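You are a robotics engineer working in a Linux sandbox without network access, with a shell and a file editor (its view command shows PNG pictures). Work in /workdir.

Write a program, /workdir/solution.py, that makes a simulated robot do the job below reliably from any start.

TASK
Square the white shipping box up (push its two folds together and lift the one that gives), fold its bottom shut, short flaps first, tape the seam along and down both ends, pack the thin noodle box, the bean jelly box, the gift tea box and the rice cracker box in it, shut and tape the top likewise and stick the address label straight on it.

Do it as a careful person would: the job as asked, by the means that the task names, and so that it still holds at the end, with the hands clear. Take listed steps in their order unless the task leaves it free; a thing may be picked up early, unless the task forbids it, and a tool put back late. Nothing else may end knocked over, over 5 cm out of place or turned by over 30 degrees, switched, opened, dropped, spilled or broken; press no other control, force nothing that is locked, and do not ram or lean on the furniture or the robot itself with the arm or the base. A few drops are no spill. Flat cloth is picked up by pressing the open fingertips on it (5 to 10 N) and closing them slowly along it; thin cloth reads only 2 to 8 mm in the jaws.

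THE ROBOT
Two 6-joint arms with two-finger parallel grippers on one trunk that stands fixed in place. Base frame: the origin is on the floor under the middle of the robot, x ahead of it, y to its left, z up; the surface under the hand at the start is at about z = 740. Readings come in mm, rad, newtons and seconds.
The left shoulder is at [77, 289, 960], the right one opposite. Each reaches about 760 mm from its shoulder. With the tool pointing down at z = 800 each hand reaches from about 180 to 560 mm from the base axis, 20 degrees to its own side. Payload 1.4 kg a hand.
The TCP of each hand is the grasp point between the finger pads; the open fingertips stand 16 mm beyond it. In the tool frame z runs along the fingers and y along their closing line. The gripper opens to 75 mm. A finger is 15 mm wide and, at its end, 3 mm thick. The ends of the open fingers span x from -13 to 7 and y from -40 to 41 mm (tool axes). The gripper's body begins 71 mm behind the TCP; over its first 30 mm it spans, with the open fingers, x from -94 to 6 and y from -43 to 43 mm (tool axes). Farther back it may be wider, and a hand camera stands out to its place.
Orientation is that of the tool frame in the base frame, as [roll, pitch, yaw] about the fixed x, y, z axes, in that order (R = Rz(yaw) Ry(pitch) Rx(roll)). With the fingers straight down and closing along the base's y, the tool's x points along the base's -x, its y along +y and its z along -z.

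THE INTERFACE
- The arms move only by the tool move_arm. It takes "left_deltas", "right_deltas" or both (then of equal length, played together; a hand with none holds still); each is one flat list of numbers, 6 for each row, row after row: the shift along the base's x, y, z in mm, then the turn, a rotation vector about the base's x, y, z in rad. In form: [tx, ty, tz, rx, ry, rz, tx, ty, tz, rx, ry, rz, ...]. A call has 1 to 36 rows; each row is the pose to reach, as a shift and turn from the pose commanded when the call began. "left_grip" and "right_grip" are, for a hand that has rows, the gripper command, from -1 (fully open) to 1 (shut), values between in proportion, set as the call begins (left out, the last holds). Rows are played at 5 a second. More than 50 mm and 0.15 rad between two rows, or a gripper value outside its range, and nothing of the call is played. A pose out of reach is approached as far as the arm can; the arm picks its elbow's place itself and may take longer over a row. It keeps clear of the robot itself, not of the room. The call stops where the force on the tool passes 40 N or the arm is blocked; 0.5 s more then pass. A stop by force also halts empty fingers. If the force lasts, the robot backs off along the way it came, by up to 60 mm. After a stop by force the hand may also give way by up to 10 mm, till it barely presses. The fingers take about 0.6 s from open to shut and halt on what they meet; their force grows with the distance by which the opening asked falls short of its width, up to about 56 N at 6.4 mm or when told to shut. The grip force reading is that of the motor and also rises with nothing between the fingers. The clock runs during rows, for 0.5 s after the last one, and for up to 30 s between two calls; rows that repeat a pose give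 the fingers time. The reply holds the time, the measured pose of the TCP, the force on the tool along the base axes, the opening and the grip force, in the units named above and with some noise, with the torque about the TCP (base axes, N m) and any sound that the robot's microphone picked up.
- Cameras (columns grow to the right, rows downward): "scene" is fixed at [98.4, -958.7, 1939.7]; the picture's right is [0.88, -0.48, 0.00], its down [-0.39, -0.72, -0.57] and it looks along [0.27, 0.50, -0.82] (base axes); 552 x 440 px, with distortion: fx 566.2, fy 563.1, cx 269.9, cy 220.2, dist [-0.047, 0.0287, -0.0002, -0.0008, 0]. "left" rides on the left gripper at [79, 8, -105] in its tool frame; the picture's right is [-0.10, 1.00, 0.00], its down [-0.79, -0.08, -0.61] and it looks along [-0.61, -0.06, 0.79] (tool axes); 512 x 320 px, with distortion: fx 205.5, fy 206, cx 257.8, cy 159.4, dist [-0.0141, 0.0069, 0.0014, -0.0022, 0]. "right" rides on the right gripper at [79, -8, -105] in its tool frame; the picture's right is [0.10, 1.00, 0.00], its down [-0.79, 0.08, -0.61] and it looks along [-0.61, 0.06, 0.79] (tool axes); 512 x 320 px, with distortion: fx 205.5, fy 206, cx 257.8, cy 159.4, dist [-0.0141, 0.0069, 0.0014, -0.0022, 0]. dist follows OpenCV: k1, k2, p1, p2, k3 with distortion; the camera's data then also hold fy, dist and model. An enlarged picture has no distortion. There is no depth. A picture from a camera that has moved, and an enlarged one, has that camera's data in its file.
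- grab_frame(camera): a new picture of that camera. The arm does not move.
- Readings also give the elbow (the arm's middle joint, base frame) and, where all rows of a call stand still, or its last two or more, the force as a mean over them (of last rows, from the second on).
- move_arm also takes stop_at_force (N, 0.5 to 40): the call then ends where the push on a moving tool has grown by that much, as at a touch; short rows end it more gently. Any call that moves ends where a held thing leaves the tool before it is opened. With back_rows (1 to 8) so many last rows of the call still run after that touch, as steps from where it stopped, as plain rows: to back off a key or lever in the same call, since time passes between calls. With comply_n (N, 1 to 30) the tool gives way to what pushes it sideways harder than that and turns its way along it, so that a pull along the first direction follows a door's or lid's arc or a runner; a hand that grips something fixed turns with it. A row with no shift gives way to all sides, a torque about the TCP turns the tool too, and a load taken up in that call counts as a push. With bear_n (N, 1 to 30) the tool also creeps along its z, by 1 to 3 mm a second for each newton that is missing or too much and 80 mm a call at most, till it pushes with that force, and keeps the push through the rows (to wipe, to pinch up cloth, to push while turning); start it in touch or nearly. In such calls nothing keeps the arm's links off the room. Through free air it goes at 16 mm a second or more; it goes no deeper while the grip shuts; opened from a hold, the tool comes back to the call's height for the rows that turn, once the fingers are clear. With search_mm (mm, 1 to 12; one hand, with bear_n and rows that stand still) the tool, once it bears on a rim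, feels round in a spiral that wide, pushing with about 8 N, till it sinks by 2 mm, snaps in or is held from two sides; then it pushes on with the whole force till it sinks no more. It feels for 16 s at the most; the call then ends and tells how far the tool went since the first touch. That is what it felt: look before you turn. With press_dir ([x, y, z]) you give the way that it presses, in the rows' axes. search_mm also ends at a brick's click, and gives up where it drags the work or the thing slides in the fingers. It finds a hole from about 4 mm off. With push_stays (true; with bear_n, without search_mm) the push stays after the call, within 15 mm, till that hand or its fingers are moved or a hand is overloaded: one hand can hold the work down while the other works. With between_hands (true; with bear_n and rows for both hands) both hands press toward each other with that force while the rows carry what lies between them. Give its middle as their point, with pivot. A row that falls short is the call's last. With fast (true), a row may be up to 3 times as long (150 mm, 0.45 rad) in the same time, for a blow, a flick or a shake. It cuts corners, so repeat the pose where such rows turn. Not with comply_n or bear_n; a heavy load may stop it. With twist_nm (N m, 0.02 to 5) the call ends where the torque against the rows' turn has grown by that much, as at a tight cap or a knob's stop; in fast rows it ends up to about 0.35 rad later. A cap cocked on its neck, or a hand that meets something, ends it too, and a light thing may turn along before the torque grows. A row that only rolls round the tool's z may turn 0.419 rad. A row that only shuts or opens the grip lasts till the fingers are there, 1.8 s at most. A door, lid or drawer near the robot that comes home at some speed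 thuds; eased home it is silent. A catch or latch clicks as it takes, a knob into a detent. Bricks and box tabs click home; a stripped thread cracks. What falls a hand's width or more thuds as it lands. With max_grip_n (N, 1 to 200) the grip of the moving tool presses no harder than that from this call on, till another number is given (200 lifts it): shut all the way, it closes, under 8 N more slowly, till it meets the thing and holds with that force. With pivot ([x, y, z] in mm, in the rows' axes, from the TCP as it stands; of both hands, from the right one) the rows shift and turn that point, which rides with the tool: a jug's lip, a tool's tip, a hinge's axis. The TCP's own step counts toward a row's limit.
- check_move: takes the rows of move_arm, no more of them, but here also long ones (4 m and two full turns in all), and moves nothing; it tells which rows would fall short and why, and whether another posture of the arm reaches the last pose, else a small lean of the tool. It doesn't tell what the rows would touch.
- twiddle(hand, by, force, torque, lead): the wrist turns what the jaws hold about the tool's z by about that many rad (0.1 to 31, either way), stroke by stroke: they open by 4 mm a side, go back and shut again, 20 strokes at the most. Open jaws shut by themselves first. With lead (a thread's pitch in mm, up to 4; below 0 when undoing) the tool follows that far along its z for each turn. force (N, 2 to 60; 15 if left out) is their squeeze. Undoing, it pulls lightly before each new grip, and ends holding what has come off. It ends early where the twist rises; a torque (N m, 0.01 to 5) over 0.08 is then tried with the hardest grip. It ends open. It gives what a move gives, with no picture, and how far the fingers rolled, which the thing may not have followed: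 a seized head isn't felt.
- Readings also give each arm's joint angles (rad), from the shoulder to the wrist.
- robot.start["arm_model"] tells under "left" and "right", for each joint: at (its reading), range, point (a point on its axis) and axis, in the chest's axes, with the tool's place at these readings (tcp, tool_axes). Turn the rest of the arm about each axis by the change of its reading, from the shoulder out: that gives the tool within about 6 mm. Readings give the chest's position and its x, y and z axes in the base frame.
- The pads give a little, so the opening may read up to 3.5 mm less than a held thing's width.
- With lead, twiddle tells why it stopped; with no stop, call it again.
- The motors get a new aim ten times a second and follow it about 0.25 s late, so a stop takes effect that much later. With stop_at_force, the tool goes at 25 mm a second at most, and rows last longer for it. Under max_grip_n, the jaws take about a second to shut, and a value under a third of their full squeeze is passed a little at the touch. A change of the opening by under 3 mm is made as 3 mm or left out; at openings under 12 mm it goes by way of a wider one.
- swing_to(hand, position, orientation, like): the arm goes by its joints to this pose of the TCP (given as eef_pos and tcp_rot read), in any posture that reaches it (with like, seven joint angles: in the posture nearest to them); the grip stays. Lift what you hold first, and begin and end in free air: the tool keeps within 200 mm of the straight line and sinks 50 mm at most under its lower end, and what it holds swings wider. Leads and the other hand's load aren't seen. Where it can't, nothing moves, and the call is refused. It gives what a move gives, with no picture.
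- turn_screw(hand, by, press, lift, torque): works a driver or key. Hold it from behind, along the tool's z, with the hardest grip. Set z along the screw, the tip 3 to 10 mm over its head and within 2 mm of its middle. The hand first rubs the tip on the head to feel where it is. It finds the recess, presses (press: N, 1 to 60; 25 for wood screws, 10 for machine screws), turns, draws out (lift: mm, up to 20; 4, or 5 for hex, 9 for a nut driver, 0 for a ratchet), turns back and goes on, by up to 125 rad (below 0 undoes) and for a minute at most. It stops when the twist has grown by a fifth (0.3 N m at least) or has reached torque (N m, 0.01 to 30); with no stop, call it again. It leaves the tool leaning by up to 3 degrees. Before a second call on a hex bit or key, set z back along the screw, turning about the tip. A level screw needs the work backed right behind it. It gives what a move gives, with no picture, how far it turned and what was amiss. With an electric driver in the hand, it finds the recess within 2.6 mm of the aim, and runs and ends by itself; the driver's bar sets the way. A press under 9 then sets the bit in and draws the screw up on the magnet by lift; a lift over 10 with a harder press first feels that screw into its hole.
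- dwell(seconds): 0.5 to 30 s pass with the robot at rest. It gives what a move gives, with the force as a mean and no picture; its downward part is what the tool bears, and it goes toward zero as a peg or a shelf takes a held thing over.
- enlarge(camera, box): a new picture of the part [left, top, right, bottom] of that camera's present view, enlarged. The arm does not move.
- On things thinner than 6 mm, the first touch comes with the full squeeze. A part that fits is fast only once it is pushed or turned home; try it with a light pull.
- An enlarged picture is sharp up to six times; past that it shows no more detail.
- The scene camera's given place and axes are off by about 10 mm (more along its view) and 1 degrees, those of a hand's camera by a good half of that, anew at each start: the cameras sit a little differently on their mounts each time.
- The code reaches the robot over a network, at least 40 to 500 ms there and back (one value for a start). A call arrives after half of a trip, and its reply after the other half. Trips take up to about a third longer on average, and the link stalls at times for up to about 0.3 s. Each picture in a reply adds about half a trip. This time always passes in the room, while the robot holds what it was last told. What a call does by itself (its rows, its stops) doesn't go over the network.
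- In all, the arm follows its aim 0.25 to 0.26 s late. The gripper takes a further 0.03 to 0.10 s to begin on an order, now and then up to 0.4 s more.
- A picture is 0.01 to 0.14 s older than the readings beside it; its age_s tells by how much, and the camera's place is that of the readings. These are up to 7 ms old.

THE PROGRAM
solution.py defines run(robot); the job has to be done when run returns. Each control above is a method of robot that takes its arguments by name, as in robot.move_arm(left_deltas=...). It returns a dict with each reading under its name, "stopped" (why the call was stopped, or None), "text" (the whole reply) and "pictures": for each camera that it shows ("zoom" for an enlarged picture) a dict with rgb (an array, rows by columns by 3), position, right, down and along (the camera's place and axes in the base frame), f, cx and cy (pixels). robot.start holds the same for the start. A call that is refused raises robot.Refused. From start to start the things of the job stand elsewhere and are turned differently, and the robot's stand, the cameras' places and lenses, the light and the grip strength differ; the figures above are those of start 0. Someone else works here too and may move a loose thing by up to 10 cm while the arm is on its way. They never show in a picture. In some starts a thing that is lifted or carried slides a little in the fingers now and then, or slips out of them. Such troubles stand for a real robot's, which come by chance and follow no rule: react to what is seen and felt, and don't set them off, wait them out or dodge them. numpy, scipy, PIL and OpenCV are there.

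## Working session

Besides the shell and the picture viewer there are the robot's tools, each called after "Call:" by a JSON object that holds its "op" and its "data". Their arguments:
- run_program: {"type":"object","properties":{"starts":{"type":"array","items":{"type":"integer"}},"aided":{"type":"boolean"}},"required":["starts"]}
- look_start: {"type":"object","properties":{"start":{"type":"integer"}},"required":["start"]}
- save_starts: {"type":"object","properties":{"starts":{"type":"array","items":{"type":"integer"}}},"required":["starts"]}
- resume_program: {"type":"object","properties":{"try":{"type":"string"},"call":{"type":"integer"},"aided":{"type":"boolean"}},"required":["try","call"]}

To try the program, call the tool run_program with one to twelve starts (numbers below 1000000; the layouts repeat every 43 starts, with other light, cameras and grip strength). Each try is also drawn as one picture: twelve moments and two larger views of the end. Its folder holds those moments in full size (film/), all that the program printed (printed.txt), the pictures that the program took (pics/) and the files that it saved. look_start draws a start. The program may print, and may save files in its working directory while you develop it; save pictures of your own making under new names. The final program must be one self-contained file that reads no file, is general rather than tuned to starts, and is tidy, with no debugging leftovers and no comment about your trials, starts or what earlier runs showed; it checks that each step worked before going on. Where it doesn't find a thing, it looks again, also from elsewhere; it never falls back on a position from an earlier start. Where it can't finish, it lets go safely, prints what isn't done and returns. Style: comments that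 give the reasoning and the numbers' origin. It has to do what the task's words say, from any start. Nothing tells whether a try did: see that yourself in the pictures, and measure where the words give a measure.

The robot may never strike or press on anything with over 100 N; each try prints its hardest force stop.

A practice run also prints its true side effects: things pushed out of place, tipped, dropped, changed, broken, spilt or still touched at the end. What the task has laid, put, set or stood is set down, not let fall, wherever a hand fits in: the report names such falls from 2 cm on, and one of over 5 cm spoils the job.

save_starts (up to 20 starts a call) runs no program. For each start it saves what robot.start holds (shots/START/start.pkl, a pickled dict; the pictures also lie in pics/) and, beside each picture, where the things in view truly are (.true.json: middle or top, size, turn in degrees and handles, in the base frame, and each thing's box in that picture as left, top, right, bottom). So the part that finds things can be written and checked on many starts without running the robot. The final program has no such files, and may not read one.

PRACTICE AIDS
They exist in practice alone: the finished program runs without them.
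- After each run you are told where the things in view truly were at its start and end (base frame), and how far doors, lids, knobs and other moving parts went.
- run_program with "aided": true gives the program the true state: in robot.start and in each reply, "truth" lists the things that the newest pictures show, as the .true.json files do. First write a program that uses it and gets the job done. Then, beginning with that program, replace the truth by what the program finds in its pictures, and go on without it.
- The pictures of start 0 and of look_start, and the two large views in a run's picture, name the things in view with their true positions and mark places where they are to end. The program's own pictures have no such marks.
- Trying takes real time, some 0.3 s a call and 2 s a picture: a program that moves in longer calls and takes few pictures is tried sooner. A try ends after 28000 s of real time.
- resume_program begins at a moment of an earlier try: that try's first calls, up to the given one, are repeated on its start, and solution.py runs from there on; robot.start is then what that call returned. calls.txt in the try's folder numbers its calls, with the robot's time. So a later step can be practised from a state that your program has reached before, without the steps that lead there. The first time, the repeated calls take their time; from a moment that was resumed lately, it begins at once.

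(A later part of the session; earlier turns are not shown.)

```bash
cd /workdir && ls && wc -l src/*.py && cat src/core.py
```

```text
__pycache__
build.py
cal0.pkl
cal1.pkl
cal7.pkl
calib.py
calib2.py
calib3.py
col.py
core_old.py
core_v1.py
d.sh
design.py
design2.py
dev.py
dev2.py
dry.py
dry2.py
dv.py
ed.py
edge.py
gr2.py
gun.py
gunreach.py
job.py
job2.py
kin.py
label_try.py
layouts.py
lg.sh
mkcal.py
mont.py
off.py
ofl.py
pack.py
pick.py
pics
r.sh
reach.py
rect.py
runs
shots
shut.py
solution.py
src
src_072
src_073
st.py
start0
surv.py
t1.py
t2.py
t3.py
t4.py
t5.py
t6.py
t7.py
t8.py
top.py
tum.py
v
   375 src/core.py
   420 src/steps1.py
   312 src/steps2.py
   366 src/steps3.py
   158 src/survey.py
   363 src/vision.py
  1994 total
from itertools import product

import cv2
import numpy as np
from scipy.ndimage import gaussian_filter, map_coordinates
from scipy.optimize import least_squares
from scipy.spatial.transform import Rotation

HANDS = ('left', 'right')
X, Y, Z = np.eye(3)
TABLE = 740.0
TIP = 16.0                      # the fingertips stand this far beyond the TCP


class Trouble(Exception):
    """A step did not work and cannot be mended."""


def vec(*a):
    return np.array(a, float)


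def unit(v):
    v = np.asarray(v, float)
    return v / np.linalg.norm(v)


def cross(a, b):
    return np.array([a[1] * b[2] - a[2] * b[1], a[2] * b[0] - a[0] * b[2], a[0] * b[1] - a[1] * b[0]])


def sind(a):
    return np.sin(np.radians(a))


def cosd(a):
    return np.cos(np.radians(a))


def wrap(a, period=360.0):
    return (a + period / 2) % period - period / 2


def heading(v):
    return float(np.degrees(np.arctan2(v[1], v[0])))


def rot(axis, angle):
    """Rotation matrix about a unit axis, angle in rad."""
    x, y, z = axis
    c, s = np.cos(angle), np.sin(angle)
    k = 1 - c
    return np.array([[c + x * x * k, x * y * k - z * s, x * z * k + y * s],
                     [y * x * k + z * s, c + y * y * k, y * z * k - x * s],
                     [z * x * k - y * s, z * y * k + x * s, c + z * z * k]])


def turn(axis, degrees):
    return rot(axis, np.radians(degrees))


def expm(v):
    n = np.linalg.norm(v)
    return np.eye(3) if n < 1e-12 else rot(np.asarray(v) / n, n)


def logm(R):
    v = vec(R[2, 1] - R[1, 2], R[0, 2] - R[2, 0], R[1, 0] - R[0, 1]) / 2
    s, c = np.linalg.norm(v), (np.trace(R) - 1) / 2
    if c < -0.9:
        return Rotation.from_matrix(R).as_rotvec()
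    return v if s < 1e-9 else v * np.arctan2(s, c) / s


def tool(z, x=None, y=None):
    """Tool orientation with the fingers along z and its x (or y) as near to the given one as can be."""
    z = unit(z)
    x = cross(y, z) if x is None else np.asarray(x, float)
    x = unit(x - z * (x @ z))
    return np.c_[x, cross(z, x), z]


def by_tip(p, R):
    """TCP pose that puts the fingertips at p."""
    return np.asarray(p, float) - TIP * R[:, 2], R


def between(a, b, s):
    return a[0] + (b[0] - a[0]) * s, expm(s * logm(b[1] @ a[1].T)) @ a[1]


def beads(a, b, radius, step=12):
    """Balls (x, y, z, radius) in a row from a to b."""
    n = max(1, int(np.linalg.norm(np.subtract(b, a)) / step))
    return [(*p, radius) for p in np.linspace(a, b, n + 1)]


# ---------------------------------------------------------------- the arms

# The hand as balls in tool axes, measured in pictures of it: one finger with its pad at y = 0, and the rest.
FINGER = np.array([ball for z, back, thick in ((14, -5, 3), (5, -13, 6), (-8, -22, 11), (-22, -33, 15), (-36, -50, 20),
                                               (-50, -93, 25), (-62, -93, 25))
                   for y in {1.5, thick - 1.5} for ball in beads((back, y, z), (4, y, z), 1.5)])
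PALM = np.array([ball for y in (-33, -11, 11, 33) for ball in beads((-88, y, -76), (-2, y, -76), 9)])
MOTOR = np.array(beads((-44, 0, -105), (-44, 0, -172), 29))
STALK = np.array(beads((-10, 0, -120), (75, 0, -120), 5) + [(84, 0, -120, 17)])
WRIST = vec(-44, 0, -166)                               # where the last two joints' axes meet


def hand_parts(pose, gap):
    finger = FINGER + [0, gap / 2, 0, 0]
    return [np.c_[pose[0] + part[:, :3] @ pose[1].T, part[:, 3]] for part in (finger, finger * [1, -1, 1, 1], PALM, MOTOR, STALK)]


class Arm:
    """Kinematics of one arm: as the motors read it, and as it truly stands."""
    JOINTS = [0, 1, 3, 4, 5, 6]                         # the third reading is a fixed dummy
    MASS = (1.24, 0.85, 0.46, 0.35, 0.7)                # kg, upper arm to gripper: rough, they only scale the sag
    SAG = np.radians([0, 0.045, 0.03, 0.42, 0.7, 0])    # rad per N m of gravity, measured with the hand cameras

    STIFF = vec(80, 80, 80, 12, 12, 12)                 # N m per rad by which a joint lags its command

    def __init__(self, model, chest):
        self.at = np.array(model['at'])[self.JOINTS]
        self.range = np.array(model['range'])[self.JOINTS]
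        self.range[2, 0] = 0.36                         # the elbow, 1 mm short of the full stretch
        self.point = np.array(model['point'])[self.JOINTS] + chest
        self.axis = np.array([unit(a) for a in np.array(model['axis'])[self.JOINTS]])
        self.tcp = np.array(model['tcp']) + chest
        self.axes = Rotation.from_matrix(np.array(model['tool_axes']).T).as_matrix()
        self.base = self.point[0]
        # Joint zeros (6, rad), tilt (2, rad) and shift (3, mm) of the foot, shift (3, mm) and turn (3, rad) of the camera.
        self.error = np.zeros(17)
        self.load = (0.0, np.zeros(3))                  # weight (N) and centre (tool axes) of what the hand holds
        self.works_at = TIP * Z                         # the point (tool axes) with which the hand pushes

    def chain(self, q):
        """TCP, tool axes, and each joint's point and axis for these joint angles."""
        R, t, points, axes = np.eye(3), np.zeros(3), [], []
        for p, a, d in zip(self.point, self.axis, q - self.at):
            points.append(R @ p + t)
            axes.append(R @ a)
            step = rot(a, d)
            t = t + R @ (p - step @ p)
            R = R @ step
        return R @ self.tcp + t, R @ self.axes, np.array(points), np.array(axes)

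    def sag(self, q):
        p, R, points, axes = self.chain(q)
        centres = np.vstack([(points[1:5] + points[2:6]) / 2, p + R @ vec(-40, 0, -100)])
        out = np.zeros(6)
        for i in range(1, 5):
            moment = (centres[i - 1:] - points[i]).T @ self.MASS[i - 1:]
            moment += (p + R @ self.load[1] - points[i]) * self.load[0] / 9.81
            out[i] = self.SAG[i] * (axes[i] @ cross(moment, -Z)) * 9.81e-3
        return out

    def command(self, q, push):
        """The pose to command so that the soft joints stand at q while they bear the load and push with this force."""
        p, R, points, axes = self.chain(q)
        torque = (np.cross(axes, p + R @ self.works_at - points) @ push
                  + np.cross(axes, p + R @ self.load[1] - points) @ Z * self.load[0]) / 1000
        return self.chain(np.clip(q + torque / self.STIFF, self.range[:, 0] + 0.004, self.range[:, 1] - 0.004))[:2]

    def foot(self, error):
        R = expm(vec(error[6], error[7], 0))
        return self.base - R @ self.base + error[8:11], R

    def true_pose(self, q, error=None, sag=None):
        error = self.error if error is None else error
        p, R = self.chain(q + error[:6] + (self.sag(q) if sag is None else sag))[:2]
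        t, F = self.foot(error)
        return F @ p + t, F @ R

    def parts(self, q, gap):
        """The hand's parts, the wrist, the forearm and the upper arm as they truly stand, each as balls."""
        p, R, points, axes = self.chain(q + self.error[:6] + self.sag(q))
        wrist = p + R @ WRIST
        out = axes[4] * np.sign(axes[4] @ (points[4] - wrist))
        links = [beads(wrist + 25 * out, wrist + 52 * out, 32) + beads(wrist + 45 * out, points[3], 35),
                 beads(points[3], points[2], 38, 25), beads(points[2], points[1], 42, 25)]
        t, F = self.foot(self.error)
        return [np.c_[part[:, :3] @ F.T + t, part[:, 3]] for part in hand_parts((p, R), gap) + [np.array(k) for k in links]]

    def off_plate(self, q, gap):
        """How far the hand and the forearm stay from the plate that carries the arms."""
        x, y, z, radius = np.vstack(self.parts(q, gap)[:7]).T
        return (np.maximum.reduce([x - 170, np.abs(y) - 440, z - 890]) - radius).min()

    def solve(self, pose, q, steps=40):
        """Joint angles for a pose as the motors would read it, and by how much they miss it (mm)."""
        q = np.array(q, float)
        for _ in range(steps):
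            p, R, points, axes = self.chain(q)
            miss = np.r_[pose[0] - p, 200 * logm(pose[1] @ R.T)]        # a rad counts as 200 mm, the hand's length
            if miss @ miss < 0.01:
                break
            J = np.vstack([np.cross(axes, p - points).T, 200 * axes.T])
            step = np.linalg.solve(J.T @ J + 30 * np.eye(6), J.T @ miss)
            if q[2] + step[2] < self.range[2, 0]:                       # stretched out: the other joints do their best
                J[:, 2] = 0
                step = np.linalg.solve(J.T @ J + 30 * np.eye(6), J.T @ miss)
                step[2] = self.range[2, 0] - q[2]
            step *= min(1.0, 0.5 / np.abs(step).max())
            new = np.clip(q + step, self.range[:, 0] - 0.3, self.range[:, 1] + 0.3)
            if np.abs(new - q).max() < 1e-4:
                break
            q = new
        return q, float(np.linalg.norm(miss))

    def readings_for(self, pose, q):
        """Joint readings at which the tool truly has this pose, and the room left (rad; below 0: out of reach)."""
        t, F = self.foot(self.error)
        true, miss = self.solve((F.T @ (pose[0] - t), F.T @ pose[1]), q + self.error[:6])
        q = true - self.error[:6] - self.sag(true)
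        room = min((q - self.range[:, 0]).min(), (self.range[:, 1] - q).min())
        return q, room if miss < 1 else min(room, -miss / 200)

    def posture(self, pose):
        """As readings_for, starting from an elbow-up posture that faces the pose."""
        wrist = pose[0] + pose[1] @ WRIST
        swing = np.radians(heading(wrist - self.base)) * self.axis[0, 2]
        return self.readings_for(pose, vec(swing, 0.5, 1.3, 0.7, 1.57, 0))


class Robot:
    """Moves the hands in true coordinates, and keeps track of what they were told."""

    def __init__(self, robot):
        self.robot = robot
        self.now = dict(robot.start)
        self.arm = {h: Arm(robot.start['arm_model'][h], np.array(robot.start['chest position'])) for h in HANDS}
        self.aim = {h: self.joints(h) for h in HANDS}            # commanded joint angles
        self.told = {h: self.read_pose(h) for h in HANDS}        # commanded pose, in the motors' terms
        self.push = {h: np.zeros(3) for h in HANDS}              # commanded push

    def call(self, name, **args):
        try:
            reply = getattr(self.robot, name)(**args)
        except self.robot.Refused as refusal:
            raise Trouble(str(refusal)) from None
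        self.now.update(reply)
        return reply

    def joints(self, h):
        return np.array(self.now[h + '_joint angles'])[Arm.JOINTS]

    def read_pose(self, h):
        return np.array(self.now[h + '_eef_pos']), Rotation.from_euler('xyz', self.now[h + '_tcp_rot']).as_matrix()

    def pose(self, h):
        """Where the TCP truly is."""
        return self.arm[h].true_pose(self.joints(h))

    def goal(self, h):
        """Where the TCP would truly be if it followed its command."""
        return self.arm[h].true_pose(self.aim[h])

    def tip(self, h):
        p, R = self.pose(h)
        return p + TIP * R[:, 2]

    def gap(self, h):
        return self.now[h + '_finger_gap']

    def force(self, h):
        return np.array(self.now[h + '_ft_force'])

    def play(self, tracks, grip=None, **options):
        """Plays rows of (joint readings, push)."""
        poses = {h: [self.told[h]] for h in tracks}
        for k in range(max(len(t) for t in tracks.values())):
            step = {h: (poses[h][-1], self.arm[h].command(*t[min(k, len(t) - 1)])) for h, t in tracks.items()}
            parts = 1 + int(max(max(np.linalg.norm(a[0] - b[0]) / 48, np.linalg.norm(logm(a[1] @ b[1].T)) / 0.145)
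                                for a, b in step.values()))         # a row may be 50 mm and 0.15 rad long
            for h, (a, b) in step.items():
                poses[h] += [between(a, b, (i + 1) / parts) for i in range(parts)]
        for first in range(1, len(next(iter(poses.values()))), 36):
            args = dict(options)
            for h in poses:
                p0, R0 = self.told[h]
                args[h + '_deltas'] = [float(x) for p, R in poses[h][first:first + 36] for x in np.r_[p - p0, logm(R @ R0.T)]]
                if grip and h in grip and first == 1:
                    args[h + '_grip'] = float(grip[h])
            reply = self.call('move_arm', **args)
            self.told.update({h: poses[h][first:first + 36][-1] for h in poses})
            short = [line for line in reply['text'].split('\n') if 'out of reach' in line]
            if reply['stopped'] or short:
                for h in poses:
                    self.aim[h], self.push[h], self.told[h] = self.joints(h), np.zeros(3), self.read_pose(h)
                raise Trouble(reply['stopped'] or short[0])
        for h, t in tracks.items():
            self.aim[h], self.push[h] = t[-1]

    def reach(self, h, pose, q):
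        q, room = self.arm[h].readings_for(pose, q)
        if room < -0.06:
            raise Trouble(f'the {h} hand cannot reach {np.round(pose[0])} ({room:.2f}, {np.round(q, 2).tolist()})')
        return np.clip(q, self.arm[h].range[:, 0] + 0.004, self.arm[h].range[:, 1] - 0.004)

    def room(self, h, poses, gap=0.0):
        """The least room (rad) that the joints have along these poses; 50 mm to the robot's plate count as a rad."""
        arm, q, least = self.arm[h], None, 1.0
        for pose in poses:
            q, room = arm.posture(pose) if q is None else arm.readings_for(pose, q)
            least = min(least, room, arm.off_plate(q, gap) / 50)
            if least < -0.3:
                break
        return least

    def choose(self, h, way, options, enough=0.15):
        """The first of the options for which the poses way(*option) are well in reach, else the one nearest to it."""
        best = None
        for option in options:
            room = self.room(h, way(*option))
            if room >= enough:
                return option
            if best is None or room > best[0]:
                best = room, option
        return best[1]

    def move(self, left=None, right=None, speed=150, spin=0.6, hold=0, grip=None, **options):
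        """Straight lines through poses (place, axes and, if given, a push in N), both hands in step.

        speed is in mm/s and spin in rad/s; a push changes by 12 N a second at most."""
        ways = {h: w if isinstance(w, list) else [w] for h, w in zip(HANDS, (left, right)) if w is not None}
        legs = max(len(w) for w in ways.values())
        for h, w in ways.items():
            w = [(*pose, np.zeros(3))[:3] for pose in w]
            ways[h] = [(*self.goal(h), self.push[h])] + w + [w[-1]] * (legs - len(w))
        tracks = {h: [(self.aim[h], self.push[h])] for h in ways}
        for k in range(legs):
            time = max(max(np.linalg.norm(w[k + 1][0] - w[k][0]) / speed + np.linalg.norm(w[k + 1][2] - w[k][2]) / 12,
                           np.linalg.norm(logm(w[k + 1][1] @ w[k][1].T)) / spin) for w in ways.values())
            n = max(1, int(np.ceil(time * 5 - 0.05)))               # five rows a second
            for h, w in ways.items():
                for s in np.arange(1, n + 1) / n:
                    q = self.reach(h, between(w[k], w[k + 1], s), tracks[h][-1][0])
                    tracks[h].append((q, w[k][2] + (w[k + 1][2] - w[k][2]) * s))
        self.play({h: t[1:] + t[-1:] * hold for h, t in tracks.items()}, grip, **options)

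    def swing(self, left=None, right=None, speed=220, spin=0.7, hold=0, grip=None):
        """Goes to a pose, or to joint angles, by the joints, which gets round the wrist's limits."""
        tracks = {}
        for h, pose in zip(HANDS, (left, right)):
            if pose is None:
                continue
            arm, start, n = self.arm[h], self.aim[h], 4
            end, room = arm.posture(pose) if isinstance(pose, tuple) else (pose, 0)
            if room < 0:
                raise Trouble(f'the {h} hand cannot reach {np.round(pose[0])} ({room:.2f}, {np.round(end, 2).tolist()})')
            while True:
                rows = [arm.chain(start + (end - start) * i / n)[:2] for i in range(n + 1)]
                load = 5 * max(max(np.linalg.norm(a[0] - b[0]) / speed, np.linalg.norm(logm(a[1] @ b[1].T)) / spin)
                               for a, b in zip(rows, rows[1:]))
                if load <= 1:
                    break
                n = int(n * load) + 1
            tracks[h] = [(start + (end - start) * min(1, (i + 1) / n), np.zeros(3)) for i in range(n + hold)]
        self.play(tracks, grip)

    def settle(self, left=None, right=None, within=1.2, tries=3):
        """In free air: makes up for the joints' friction, which leaves the tool some mm short of its command."""
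        want = {h: self.reach(h, p, self.aim[h]) for h, p in zip(HANDS, (left, right)) if p is not None}
        for _ in range(tries):
            miss = {h: np.linalg.norm(self.arm[h].true_pose(q)[0] - self.pose(h)[0]) for h, q in want.items()}
            if max(miss.values()) > 22:                             # far more than friction and a load explain
                raise Trouble('something is in the way of a hand')
            tracks = {h: [(self.aim[h] + np.clip(q - self.joints(h), -0.03, 0.03), np.zeros(3))] for h, q in want.items() if miss[h] > within}
            if not tracks:
                break
            self.play(tracks)

    def grip(self, h, value, rows=4, **options):
        self.play({h: [(self.aim[h], self.push[h])] * rows}, {h: value}, **options)
```

```bash
cd /workdir && cat src/steps3.py
```

```text
from steps2 import *


def holding(item, hold, up=0.0, roll=0.0):
    """The hand's pose at an item, `up` mm higher and rolled about the item's length.

    hold: which way along the item the hand faces, its lean along and its tilt across it, and the tips' offset."""
    way, lean, tilt, offset = hold
    ahead, (_, width, height) = way * item.u, item.size
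    tips = max(height - 20, 8 + (width / 2 + 4) * abs(sind(tilt))) * Z + offset * ahead
    rolled = turn(item.u, roll)
    return by_tip(item.c + (up + width / 2 * abs(sind(roll))) * Z + rolled @ tips,
                  rolled @ turn(item.u, tilt) @ tool(sind(lean) * ahead - cosd(lean) * Z, -ahead))


def pinching(tip, ahead, slant, pitch):
    """The fingers one over the other on a label that runs `ahead`, coming in at a slant and pitched down."""
    along = turn(Z, slant) @ ahead
    return by_tip(tip, turn(cross(Z, ahead), pitch) @ tool(along, cross(Z, along)))


# How high the hands carry the goods: the left one over the feeder, the right one over the open flaps.
CLEAR = {'left': 130, 'right': 235}
FLOOR = 7.0                         # two layers of card
BESIDE = 42.0                       # the label's middle from the seam: 76 mm wide, it fits on one flap


class Job(Closing):
    def __init__(self, robot):
        super().__init__(robot)
        self.stacks = {1: FLOOR, -1: FLOOR}                             # how high the carton is filled on its far and near side
        self.label_laid = False

    # ------------------------------------------------------------ packing

    def fits(self, h, item, hold, others):
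        """Whether the hand reaches the item in this way without touching anything."""
        pose, gap = holding(item, hold), item.size[1] + 16
        if np.hypot(*(pose[0] + pose[1] @ WRIST - self.arm[h].base)[:2]) > 540:         # the arm at full stretch
            return False
        parts = hand_parts(pose, gap)
        hand, body = np.vstack(parts + hand_parts(pose, item.size[1])[:2]), np.vstack(parts[2:])
        if min([(block.distance(hand[:, :3]) - hand[:, 3]).min() for block in others]
               + [(np.minimum(item.distance(body[:, :3]), body[:, 2] - TABLE) - body[:, 3]).min()]) < 4:
            return False
        if self.room(h, [pose, holding(item, hold, 60)], gap) < 0.06 or self.spare(h, pose, others, gap) < 3:
            return False
        # On the way up the hand may not graze anything, nor the item the carton.
        return all(self.spare(h, up, others, gap) > 3 and others[-1].distance(item.outline() + up[0] - pose[0]).min() > 3
                   for up in self.lane(h, pose, CLEAR[h]))

    def hold_for(self, h, item, others):
        """The plainest hold in which this hand can take the item, or None. The right hand has to hold it square, to fit into the carton."""
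        out = unit((item.c - self.arm[h].base) * [1, 1, 0])
        holds = [(way, lean * away, tilt * np.sign(item.v @ out), offset * away) for way in (1, -1) for away in [np.sign(way * item.u @ out)]
                 for lean in ((0, -12, 12, -24, 24, 34, 44) if h == 'left' else (0,)) for tilt in ((0, 7, 14) if h == 'left' else (0,)) for offset in (0, -12)]
        effort = lambda hold: np.abs(hold[1:]) @ [1, 2.5, 2] - 10 * hold[0] * item.u @ out
        return next((hold for hold in sorted(holds, key=effort) if self.fits(h, item, hold, others)), None)

    def relay_for(self, item, hold, others):
        """A free place where the left hand can set the item down and the right hand can take it, or None."""
        middle = self.station[:2] + [-20, 250]
        spots = [(x, y, yaw) for x, y in grid(middle, 170, 20) for yaw in range(-150, 91, 15)]
        for x, y, yaw in sorted(spots, key=lambda s: np.hypot(*(s[:2] - middle)) + abs(s[2]) / 2):
            spot = Block((x, y, yaw + 90 * (hold[0] - 1)), item.size)
            rim = spot.outline()
            if rim[:, 0].min() > self.edge + 10 and min(block.distance(rim).min() for block in others) > 20:
                if self.fits('left', spot, hold, others) and self.hold_for('right', spot, others):
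                    return spot
        return None

    def around_item(self, name):
        return self.obstacles(name) + [Block(self.box.pose, self.box.size + [14, 14, 0])]

    def next_move(self):
        """The item to deal with next, in the listed order as far as the hands can get at them, and how."""
        for name, item in self.goods.items():
            others = self.around_item(name)
            hold = self.hold_for('right', item, others)
            if hold:
                return self.put_in, name, hold
            hold = self.hold_for('left', item, others)
            spot = hold and self.relay_for(item, hold, others)
            if spot:
                return self.hand_on, name, hold, spot
        return self.draw_near, max(self.goods, key=lambda name: apart([self.goods[name]], self.around_item(name)))

    def still_there(self, h, name):
        """Looks at the item from the approaching hand. Returns False if it has to be planned for anew."""
        before = self.goods[name]
        self.goods[name] = item = self.find_item(name, self.look(h), before.pose)
        return np.linalg.norm(item.c - before.c) < 8 and abs(item.yaw - before.yaw) < 6

    def take(self, h, name, hold):
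        at = lambda up: holding(self.goods[name], hold, up)
        width = self.goods[name].size[1]
        lane = self.lane(h, at(60), CLEAR[h])
        self.swing(**{h: lane[-1]}, grip={h: 1 - (width + 18) / 37.5})
        self.move(**{h: lane[-2::-1] + [at(60)]}, hold=1)
        if not self.still_there(h, name):
            return False
        self.move(**{h: at(40)})
        self.settle(**{h: at(40)})
        self.move(**{h: at(0)}, speed=60)
        self.settle(**{h: at(0)}, within=2, tries=1)
        self.grip(h, 1, 8, max_grip_n=14)                               # enough for 100 g, and it leaves no dent
        self.note('gripped', name, self.gap(h), width)  #dev
        if abs(self.gap(h) - width + 1) > 5:
            self.grip(h, 1 - (width + 18) / 37.5)
            self.move(**{h: at(60)}, speed=70)
            return False
        self.held[h] = name, lambda: self.bring(h, self.goods[name], hold)
        self.move(**{h: at(55)}, speed=70)
        return True

    def bring(self, h, item, hold):
        self.move(**{h: self.lane(h, self.goal(h), max(CLEAR[h], self.goal(h)[0][2] - TABLE))})
        lane = self.lane(h, holding(item, hold, 60), CLEAR[h])
        self.swing(**{h: lane[-1]})
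        self.move(**{h: lane[-2::-1]})
        self.put(h, item, hold)

    def put(self, h, item, hold, roll=0.0):
        at = lambda up: holding(item, hold, up, roll)
        self.move(**{h: at(25)}, speed=100)
        self.settle(**{h: at(25)})
        self.move(**{h: at(1)}, speed=40)
        if self.gap(h) < item.size[1] - 8:
            raise Trouble('the ' + self.held[h][0] + ' is no longer in the hand')
        self.goods[self.held.pop(h)[0]] = item
        self.grip(h, 1 - (item.size[1] + 9) / 37.5, max_grip_n=200)
        self.move(**{h: at(45)}, speed=70)

    def hand_on(self, name, hold, spot):
        """The left hand, which does not reach the carton, sets the item down for the right one."""
        if self.take('left', name, hold):
            self.bring('left', spot, hold)
        self.move(left=self.above('left', self.goal('left'), 150))
        self.rest('left')

    def draw_near(self, name):
        """Draws an item that no hand can grip toward the middle of the left arm's reach."""
        item = self.goods[name]
        way = self.dragging('left', item.at(0), 70 * unit(vec(400, 250, TABLE) - item.c), self.around_item(name))
        if not way:
            raise Trouble('no hand gets at the ' + name)
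        self.drag(1, left=way)
        self.rest('left')
        self.check_goods(self.look_aside())

    def put_in(self, name, hold):
        """Two stacks, lengthwise and side by side; the hand leans 10 degrees toward the middle to clear the flaps."""
        if self.take('right', name, hold):
            item, box = self.goods[name], self.box
            side, way = min(self.stacks, key=self.stacks.get), np.sign(item.u @ box.u)
            there = lambda across, floor: Block((*box.at(-way * hold[0] * hold[3], side * across)[:2], box.yaw + 90 * (1 - way)), item.size, floor)
            over, entering = holding(there(0, box.size[2] + 16), hold), holding(there(20, 120), hold, 0, 5 * side * way)
            self.move(right=self.lane('right', self.goal('right'), CLEAR['right']))
            self.swing(right=over)
            self.settle(right=over)
            self.move(right=entering, speed=100)
            self.put('right', there(35, self.stacks[side]), hold, 10 * side * way)
            self.stacks[side] += self.goods.pop(name).size[2]
            self.move(right=[entering, over], speed=120)
            self.note('packed', name, look='right', truth=True)  #dev
        else:
            self.move(right=self.lane('right', self.goal('right'), CLEAR['right']))
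        self.rest('right')

    def find_fallen(self, name):
        """Finds an item that has slipped out of a hand. In the carton it is put on its stack, or else the stacks go on from it."""
        box = self.box
        self.swing(right=by_tip(box.at(-25, 0, 50), tool(-Z, -box.u)), hold=2, grip={'right': -1})
        views = self.look('right')
        self.rest('right')
        inside = np.array([box.at(along, across, 35 - box.size[2]) for along in range(-100, 101, 5) for across in range(-70, 71, 5)])
        self.note('colour inside', (views[0].sample(GOODS[name][1], inside) > 0.2).mean(), truth=True)  #dev
        if (views[0].sample(GOODS[name][1], inside) > 0.2).mean() < 0.015:
            self.goods[name], self.lost = self.find_item(name, self.look_aside()), None
            return
        shapes = [Item(name, on_side, floor) for on_side in (False, True) for floor in {FLOOR, *self.stacks.values()}]
        match = max((best_match(shape, views, search(shape, views, grid(box.pose, 78, 6), range(0, 180, 8), 4)) for shape in shapes),
                    key=lambda match: match.score)
        item = self.goods[name] = Block(match.pose, match.shape.size, match.shape.floor)
        self.lost = None
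        walls = [part_of(box.pose, offset, (*size, box.size[2])) for s in (-1, 1) for offset, size in (((s * 120, 0), (7, 177)), ((0, s * 85), (247, 7)))]
        tilt = -np.clip((item.c - box.c) @ item.v / 3.5, -14, 14)
        holds = [(way, 0, -tilt, way * np.clip((box.c - item.c) @ item.u, -24, 24)) for way in (1, -1)]
        hold = match.share > 0.5 and next((hold for hold in holds if self.fits('right', item, hold, walls)), None)
        self.note('fallen inside', item.pose, item.size, item.c[2], match.share, hold)  #dev
        if hold:
            return self.put_in(name, hold)
        for side in self.stacks:
            if apart([item], [part_of(box.pose, (0, side * 35), (100, 44, 200))]) < 0:
                self.stacks[side] = max(self.stacks[side], item.at(0)[2] - TABLE)
        del self.goods[name]

    def pack(self):
        if not self.lost:
            self.check_goods(self.look_aside())
        for _ in range(24):
            self.straighten(OPEN)
            if self.lost:
                self.find_fallen(self.lost)
            elif self.goods:
                step, *how = self.next_move()
                self.note(step.__name__, *[getattr(x, 'pose', x) for x in how])  #dev
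                step(*how)
            if not self.goods:
                return
        raise Trouble('the hands do not get at the ' + ' and the '.join(self.goods))

    # ------------------------------------------------------------ the label

    def on_feeder(self, slant, pitch, back, up=0.0):
        """The left hand at the label's overhanging end, its tips `back` mm from the label's middle."""
        ahead = turn(Z, self.label[2]) @ X
        return pinching(vec(*self.label[:2], TABLE + 75 + up + (back - 42) * pitch / 75) - back * ahead, ahead, slant, pitch)

    def on_lid(self, slant, along, up, across=BESIDE):
        return pinching(self.box.at(along, across, up), self.box.u, slant, 25)

    def take_label(self):
        """Pinches the label's free end, which overhangs by 25 mm, and peels it off the feeder."""
        def ease(how):
            taking = [self.on_feeder(*how, *at) for at in ((80, 40), (72,), (40,))]
            room = min(self.room('left', taking, 30), self.room('left', [self.on_lid(how[0], -22, 80), self.on_lid(how[0], -39, 12)]))
            spare = min(self.spare('left', pose, [self.box], 30) for pose in taking)
            return min(room / 0.1, spare / 15, 1) - abs(how[0] + 25) / 200 - how[1] / 100

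        for _ in range(3):
            before, how = self.label, max(product(range(-65, -24, 10), (15, 24, 33)), key=ease)
            self.swing(left=self.in_reach('left', self.on_feeder(*how, 90, 60)), hold=1, grip={'left': 0.2})
            self.label = self.find_label(self.look(), self.label)
            if np.abs(self.label - before).max() < 10:
                break
        self.note('label', self.label, how, ease(how))  #dev
        for back, speed in ((72, 150), (40, 40)):
            self.move(left=self.on_feeder(*how, back), speed=speed)
            self.settle(left=self.on_feeder(*how, back))
        self.grip('left', 1, 8, max_grip_n=30)
        self.slant = how[0]
        self.move(left=self.on_feeder(*how, 48, 14), speed=20)
        self.move(left=self.in_reach('left', self.on_feeder(*how, 90, 65)), speed=30)
        self.note('label off', truth=True)  #dev

    def hang_label(self):
        """Holds the label over its place. It may have turned in the fingers, so the right hand looks and the left makes up for it.

        Returns how far beside the seam the left fingertips then are."""
        box, across = self.box, BESIDE

        def looking(lean, camera):
            side = turn(Z, camera) @ box.u
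            return [by_tip(box.at(55, BESIDE, 100) - 40 * side, tool(lean * box.u - Z, side))]

        self.swing(left=self.on_lid(self.slant, -22, 80))
        self.swing(right=looking(*self.choose('right', looking, product((0, 0.2, 0.4), (100, 130, 160))))[0], hold=1, grip={'right': -1})
        for _ in range(4):
            self.move(left=self.on_lid(self.slant, -22, 80, across), speed=40)
            self.settle(left=self.on_lid(self.slant, -22, 80, across))
            views, place = self.look('right'), box.at(50, BESIDE)
            poses = search(HANGING_BAND, views, grid(place, 44, 4), box.yaw + np.arange(-24, 25, 3), 4)
            band = best_match(HANGING_BAND, views, poses, spread=(15, 15, 8, 0, 12, 2, 12))
            turned, off = band.pose[2] - box.yaw, (band.pose[:2] - place[:2]) @ box.v[:2]
            self.note('hanging', band.pose, band.hits, band.seen, turned, off, self.slant, across)  #dev
            if band.hits < 18:
                self.slant = None
                raise Trouble('the label is not in the hand')
            if abs(turned) < 1.5 and abs(off) < 3:
                break
            self.slant -= turned
            across += 90 * sind(turned) - off                           # the band is 90 mm from the fingertips
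        return across

    def on_label(self, label, along, up, push=0.0):
        return (*by_tip(label.at(along, 0, up), tool(0.2 * label.u - Z, -label.u)), -push * Z)

    def lay_label(self):
        """As the instruction card shows it: on top, along the seam and beside it."""
        if self.label_laid:
            return
        if self.slant is None:
            self.spin(SHUT, -3, slack=1.3)                              # the seam now points where the left hand can lay the label
            self.take_label()
        across = self.hang_label()
        slant, self.slant, self.label_laid = self.slant, None, True
        # The far end droops and lands first; the hand then draws back as it sinks, so that the label lies down taut.
        self.move(left=[self.on_lid(slant, *w, across) for w in ((-21, 58), (-30, 40), (-36, 25), (-39, 12))], speed=30)
        label = part_of(self.box.pose, (0, BESIDE), self.box.size)
        self.swing(right=self.on_label(label, 45, 70)[:2], grip={'right': -0.3})
        self.move(right=[self.on_label(label, along, *w) for along in (45, 15, 5) for w in ((13,), (0, 6), (0, 6), (13,))][:-1], speed=60)
        self.grip('left', 0.75, max_grip_n=200)
        p, R = self.goal('left')
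        self.move(left=(p - 29 * R[:, 2] + 3 * Z, R), speed=25)
        self.move(left=(p - 29 * R[:, 2] + 60 * (label.v + Z), R), speed=80)
        self.rest('left')
        self.move(right=[self.on_label(label, 5, 0), self.on_label(label, 5, 70)], speed=60)
        self.rest()

    def smooth_label(self):
        """Strokes the label down from end to end, along its edges and along its middle."""
        self.find_box(SHUT)
        guess = part_of(self.box.pose, (0, BESIDE), self.box.size).pose
        label = Block(self.find('the label on the carton', lambda views: around(BAND, views, guess, 0.5), self.look()).pose, self.box.size)
        self.note('band', label.pose, self.box.pose, (label.c - self.box.c) @ self.box.v, truth=True)  #dev
        self.swing(right=self.on_label(label, 50, 60)[:2])
        for grip in (-0.3, 0.55):
            self.move(right=self.on_label(label, 50, 15), grip={'right': grip}, hold=2)
            self.move(right=[self.on_label(label, *w) for w in ((50, 0), (50, 0, 6), (-50, 0, 6), (-50, 0), (-50, 25))], speed=45)
        self.move(right=self.on_label(label, -20, 80))
        self.rest()
        if abs(label.yaw - self.box.yaw) > 8:
            print('The label is not quite straight.')

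    def return_gun(self):
        """Lays the gun where it was, or as near to that as the arm reaches."""
        inward = unit(self.arm['right'].base[:2] - self.home[:2])
        self.shift_gun([self.home + [*(nearer * inward), -turned] for nearer, turned in ((0, 0), (10, 8), (20, 12), (28, 18))])

    def steps(self):
        """Each step starts from what it sees, so that it can be taken up again after trouble."""
        return [('finding the things', self.survey),
                ('making room', self.make_room),
                ('squaring the box', self.square),
                ('standing it up', self.stand_up),
                ('setting it straight', lambda: self.square_up(STANDING)),
                ('folding the bottom shut', lambda: self.fold_flaps(BOTTOM_UP)),
                ('taping the bottom', lambda: self.tape(BOTTOM_UP)),
                ('turning the box over', self.turn_over),
                ('packing', self.pack),
                ('setting it straight again', lambda: self.square_up(OPEN)),
                ('folding the top shut', lambda: self.fold_flaps(SHUT)),
                ('taping the top', lambda: self.tape(SHUT)),
                ('laying the label on', self.lay_label),
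                ('smoothing it down', self.smooth_label),
                ('putting the tape gun back', self.return_gun)]

    def attempt(self, name, step):
        """Tries a step up to four times. Returns whether it is done; either way the hands end empty and clear."""
        for tries_left in (3, 2, 1, 0):
            try:
                step()
                return True
            except Trouble as trouble:
                print(f'Trouble with {name}: {trouble}')
                self.failed(trouble)  #dev
            if not tries_left:
                self.slant = None                                       # the label is let go, too
            for _ in range(3):
                try:
                    self.recover()
                    break
                except Trouble as trouble:
                    print(f'Trouble with letting go: {trouble}')
                    self.failed(trouble)  #dev
        return False


def run(robot):
    job = Job(robot)
    steps = job.steps()
    while steps and job.attempt(*steps[0]):
        steps.pop(0)
    if steps:
        print('Not done: ' + ', '.join(name for name, _ in steps) + '.')
```

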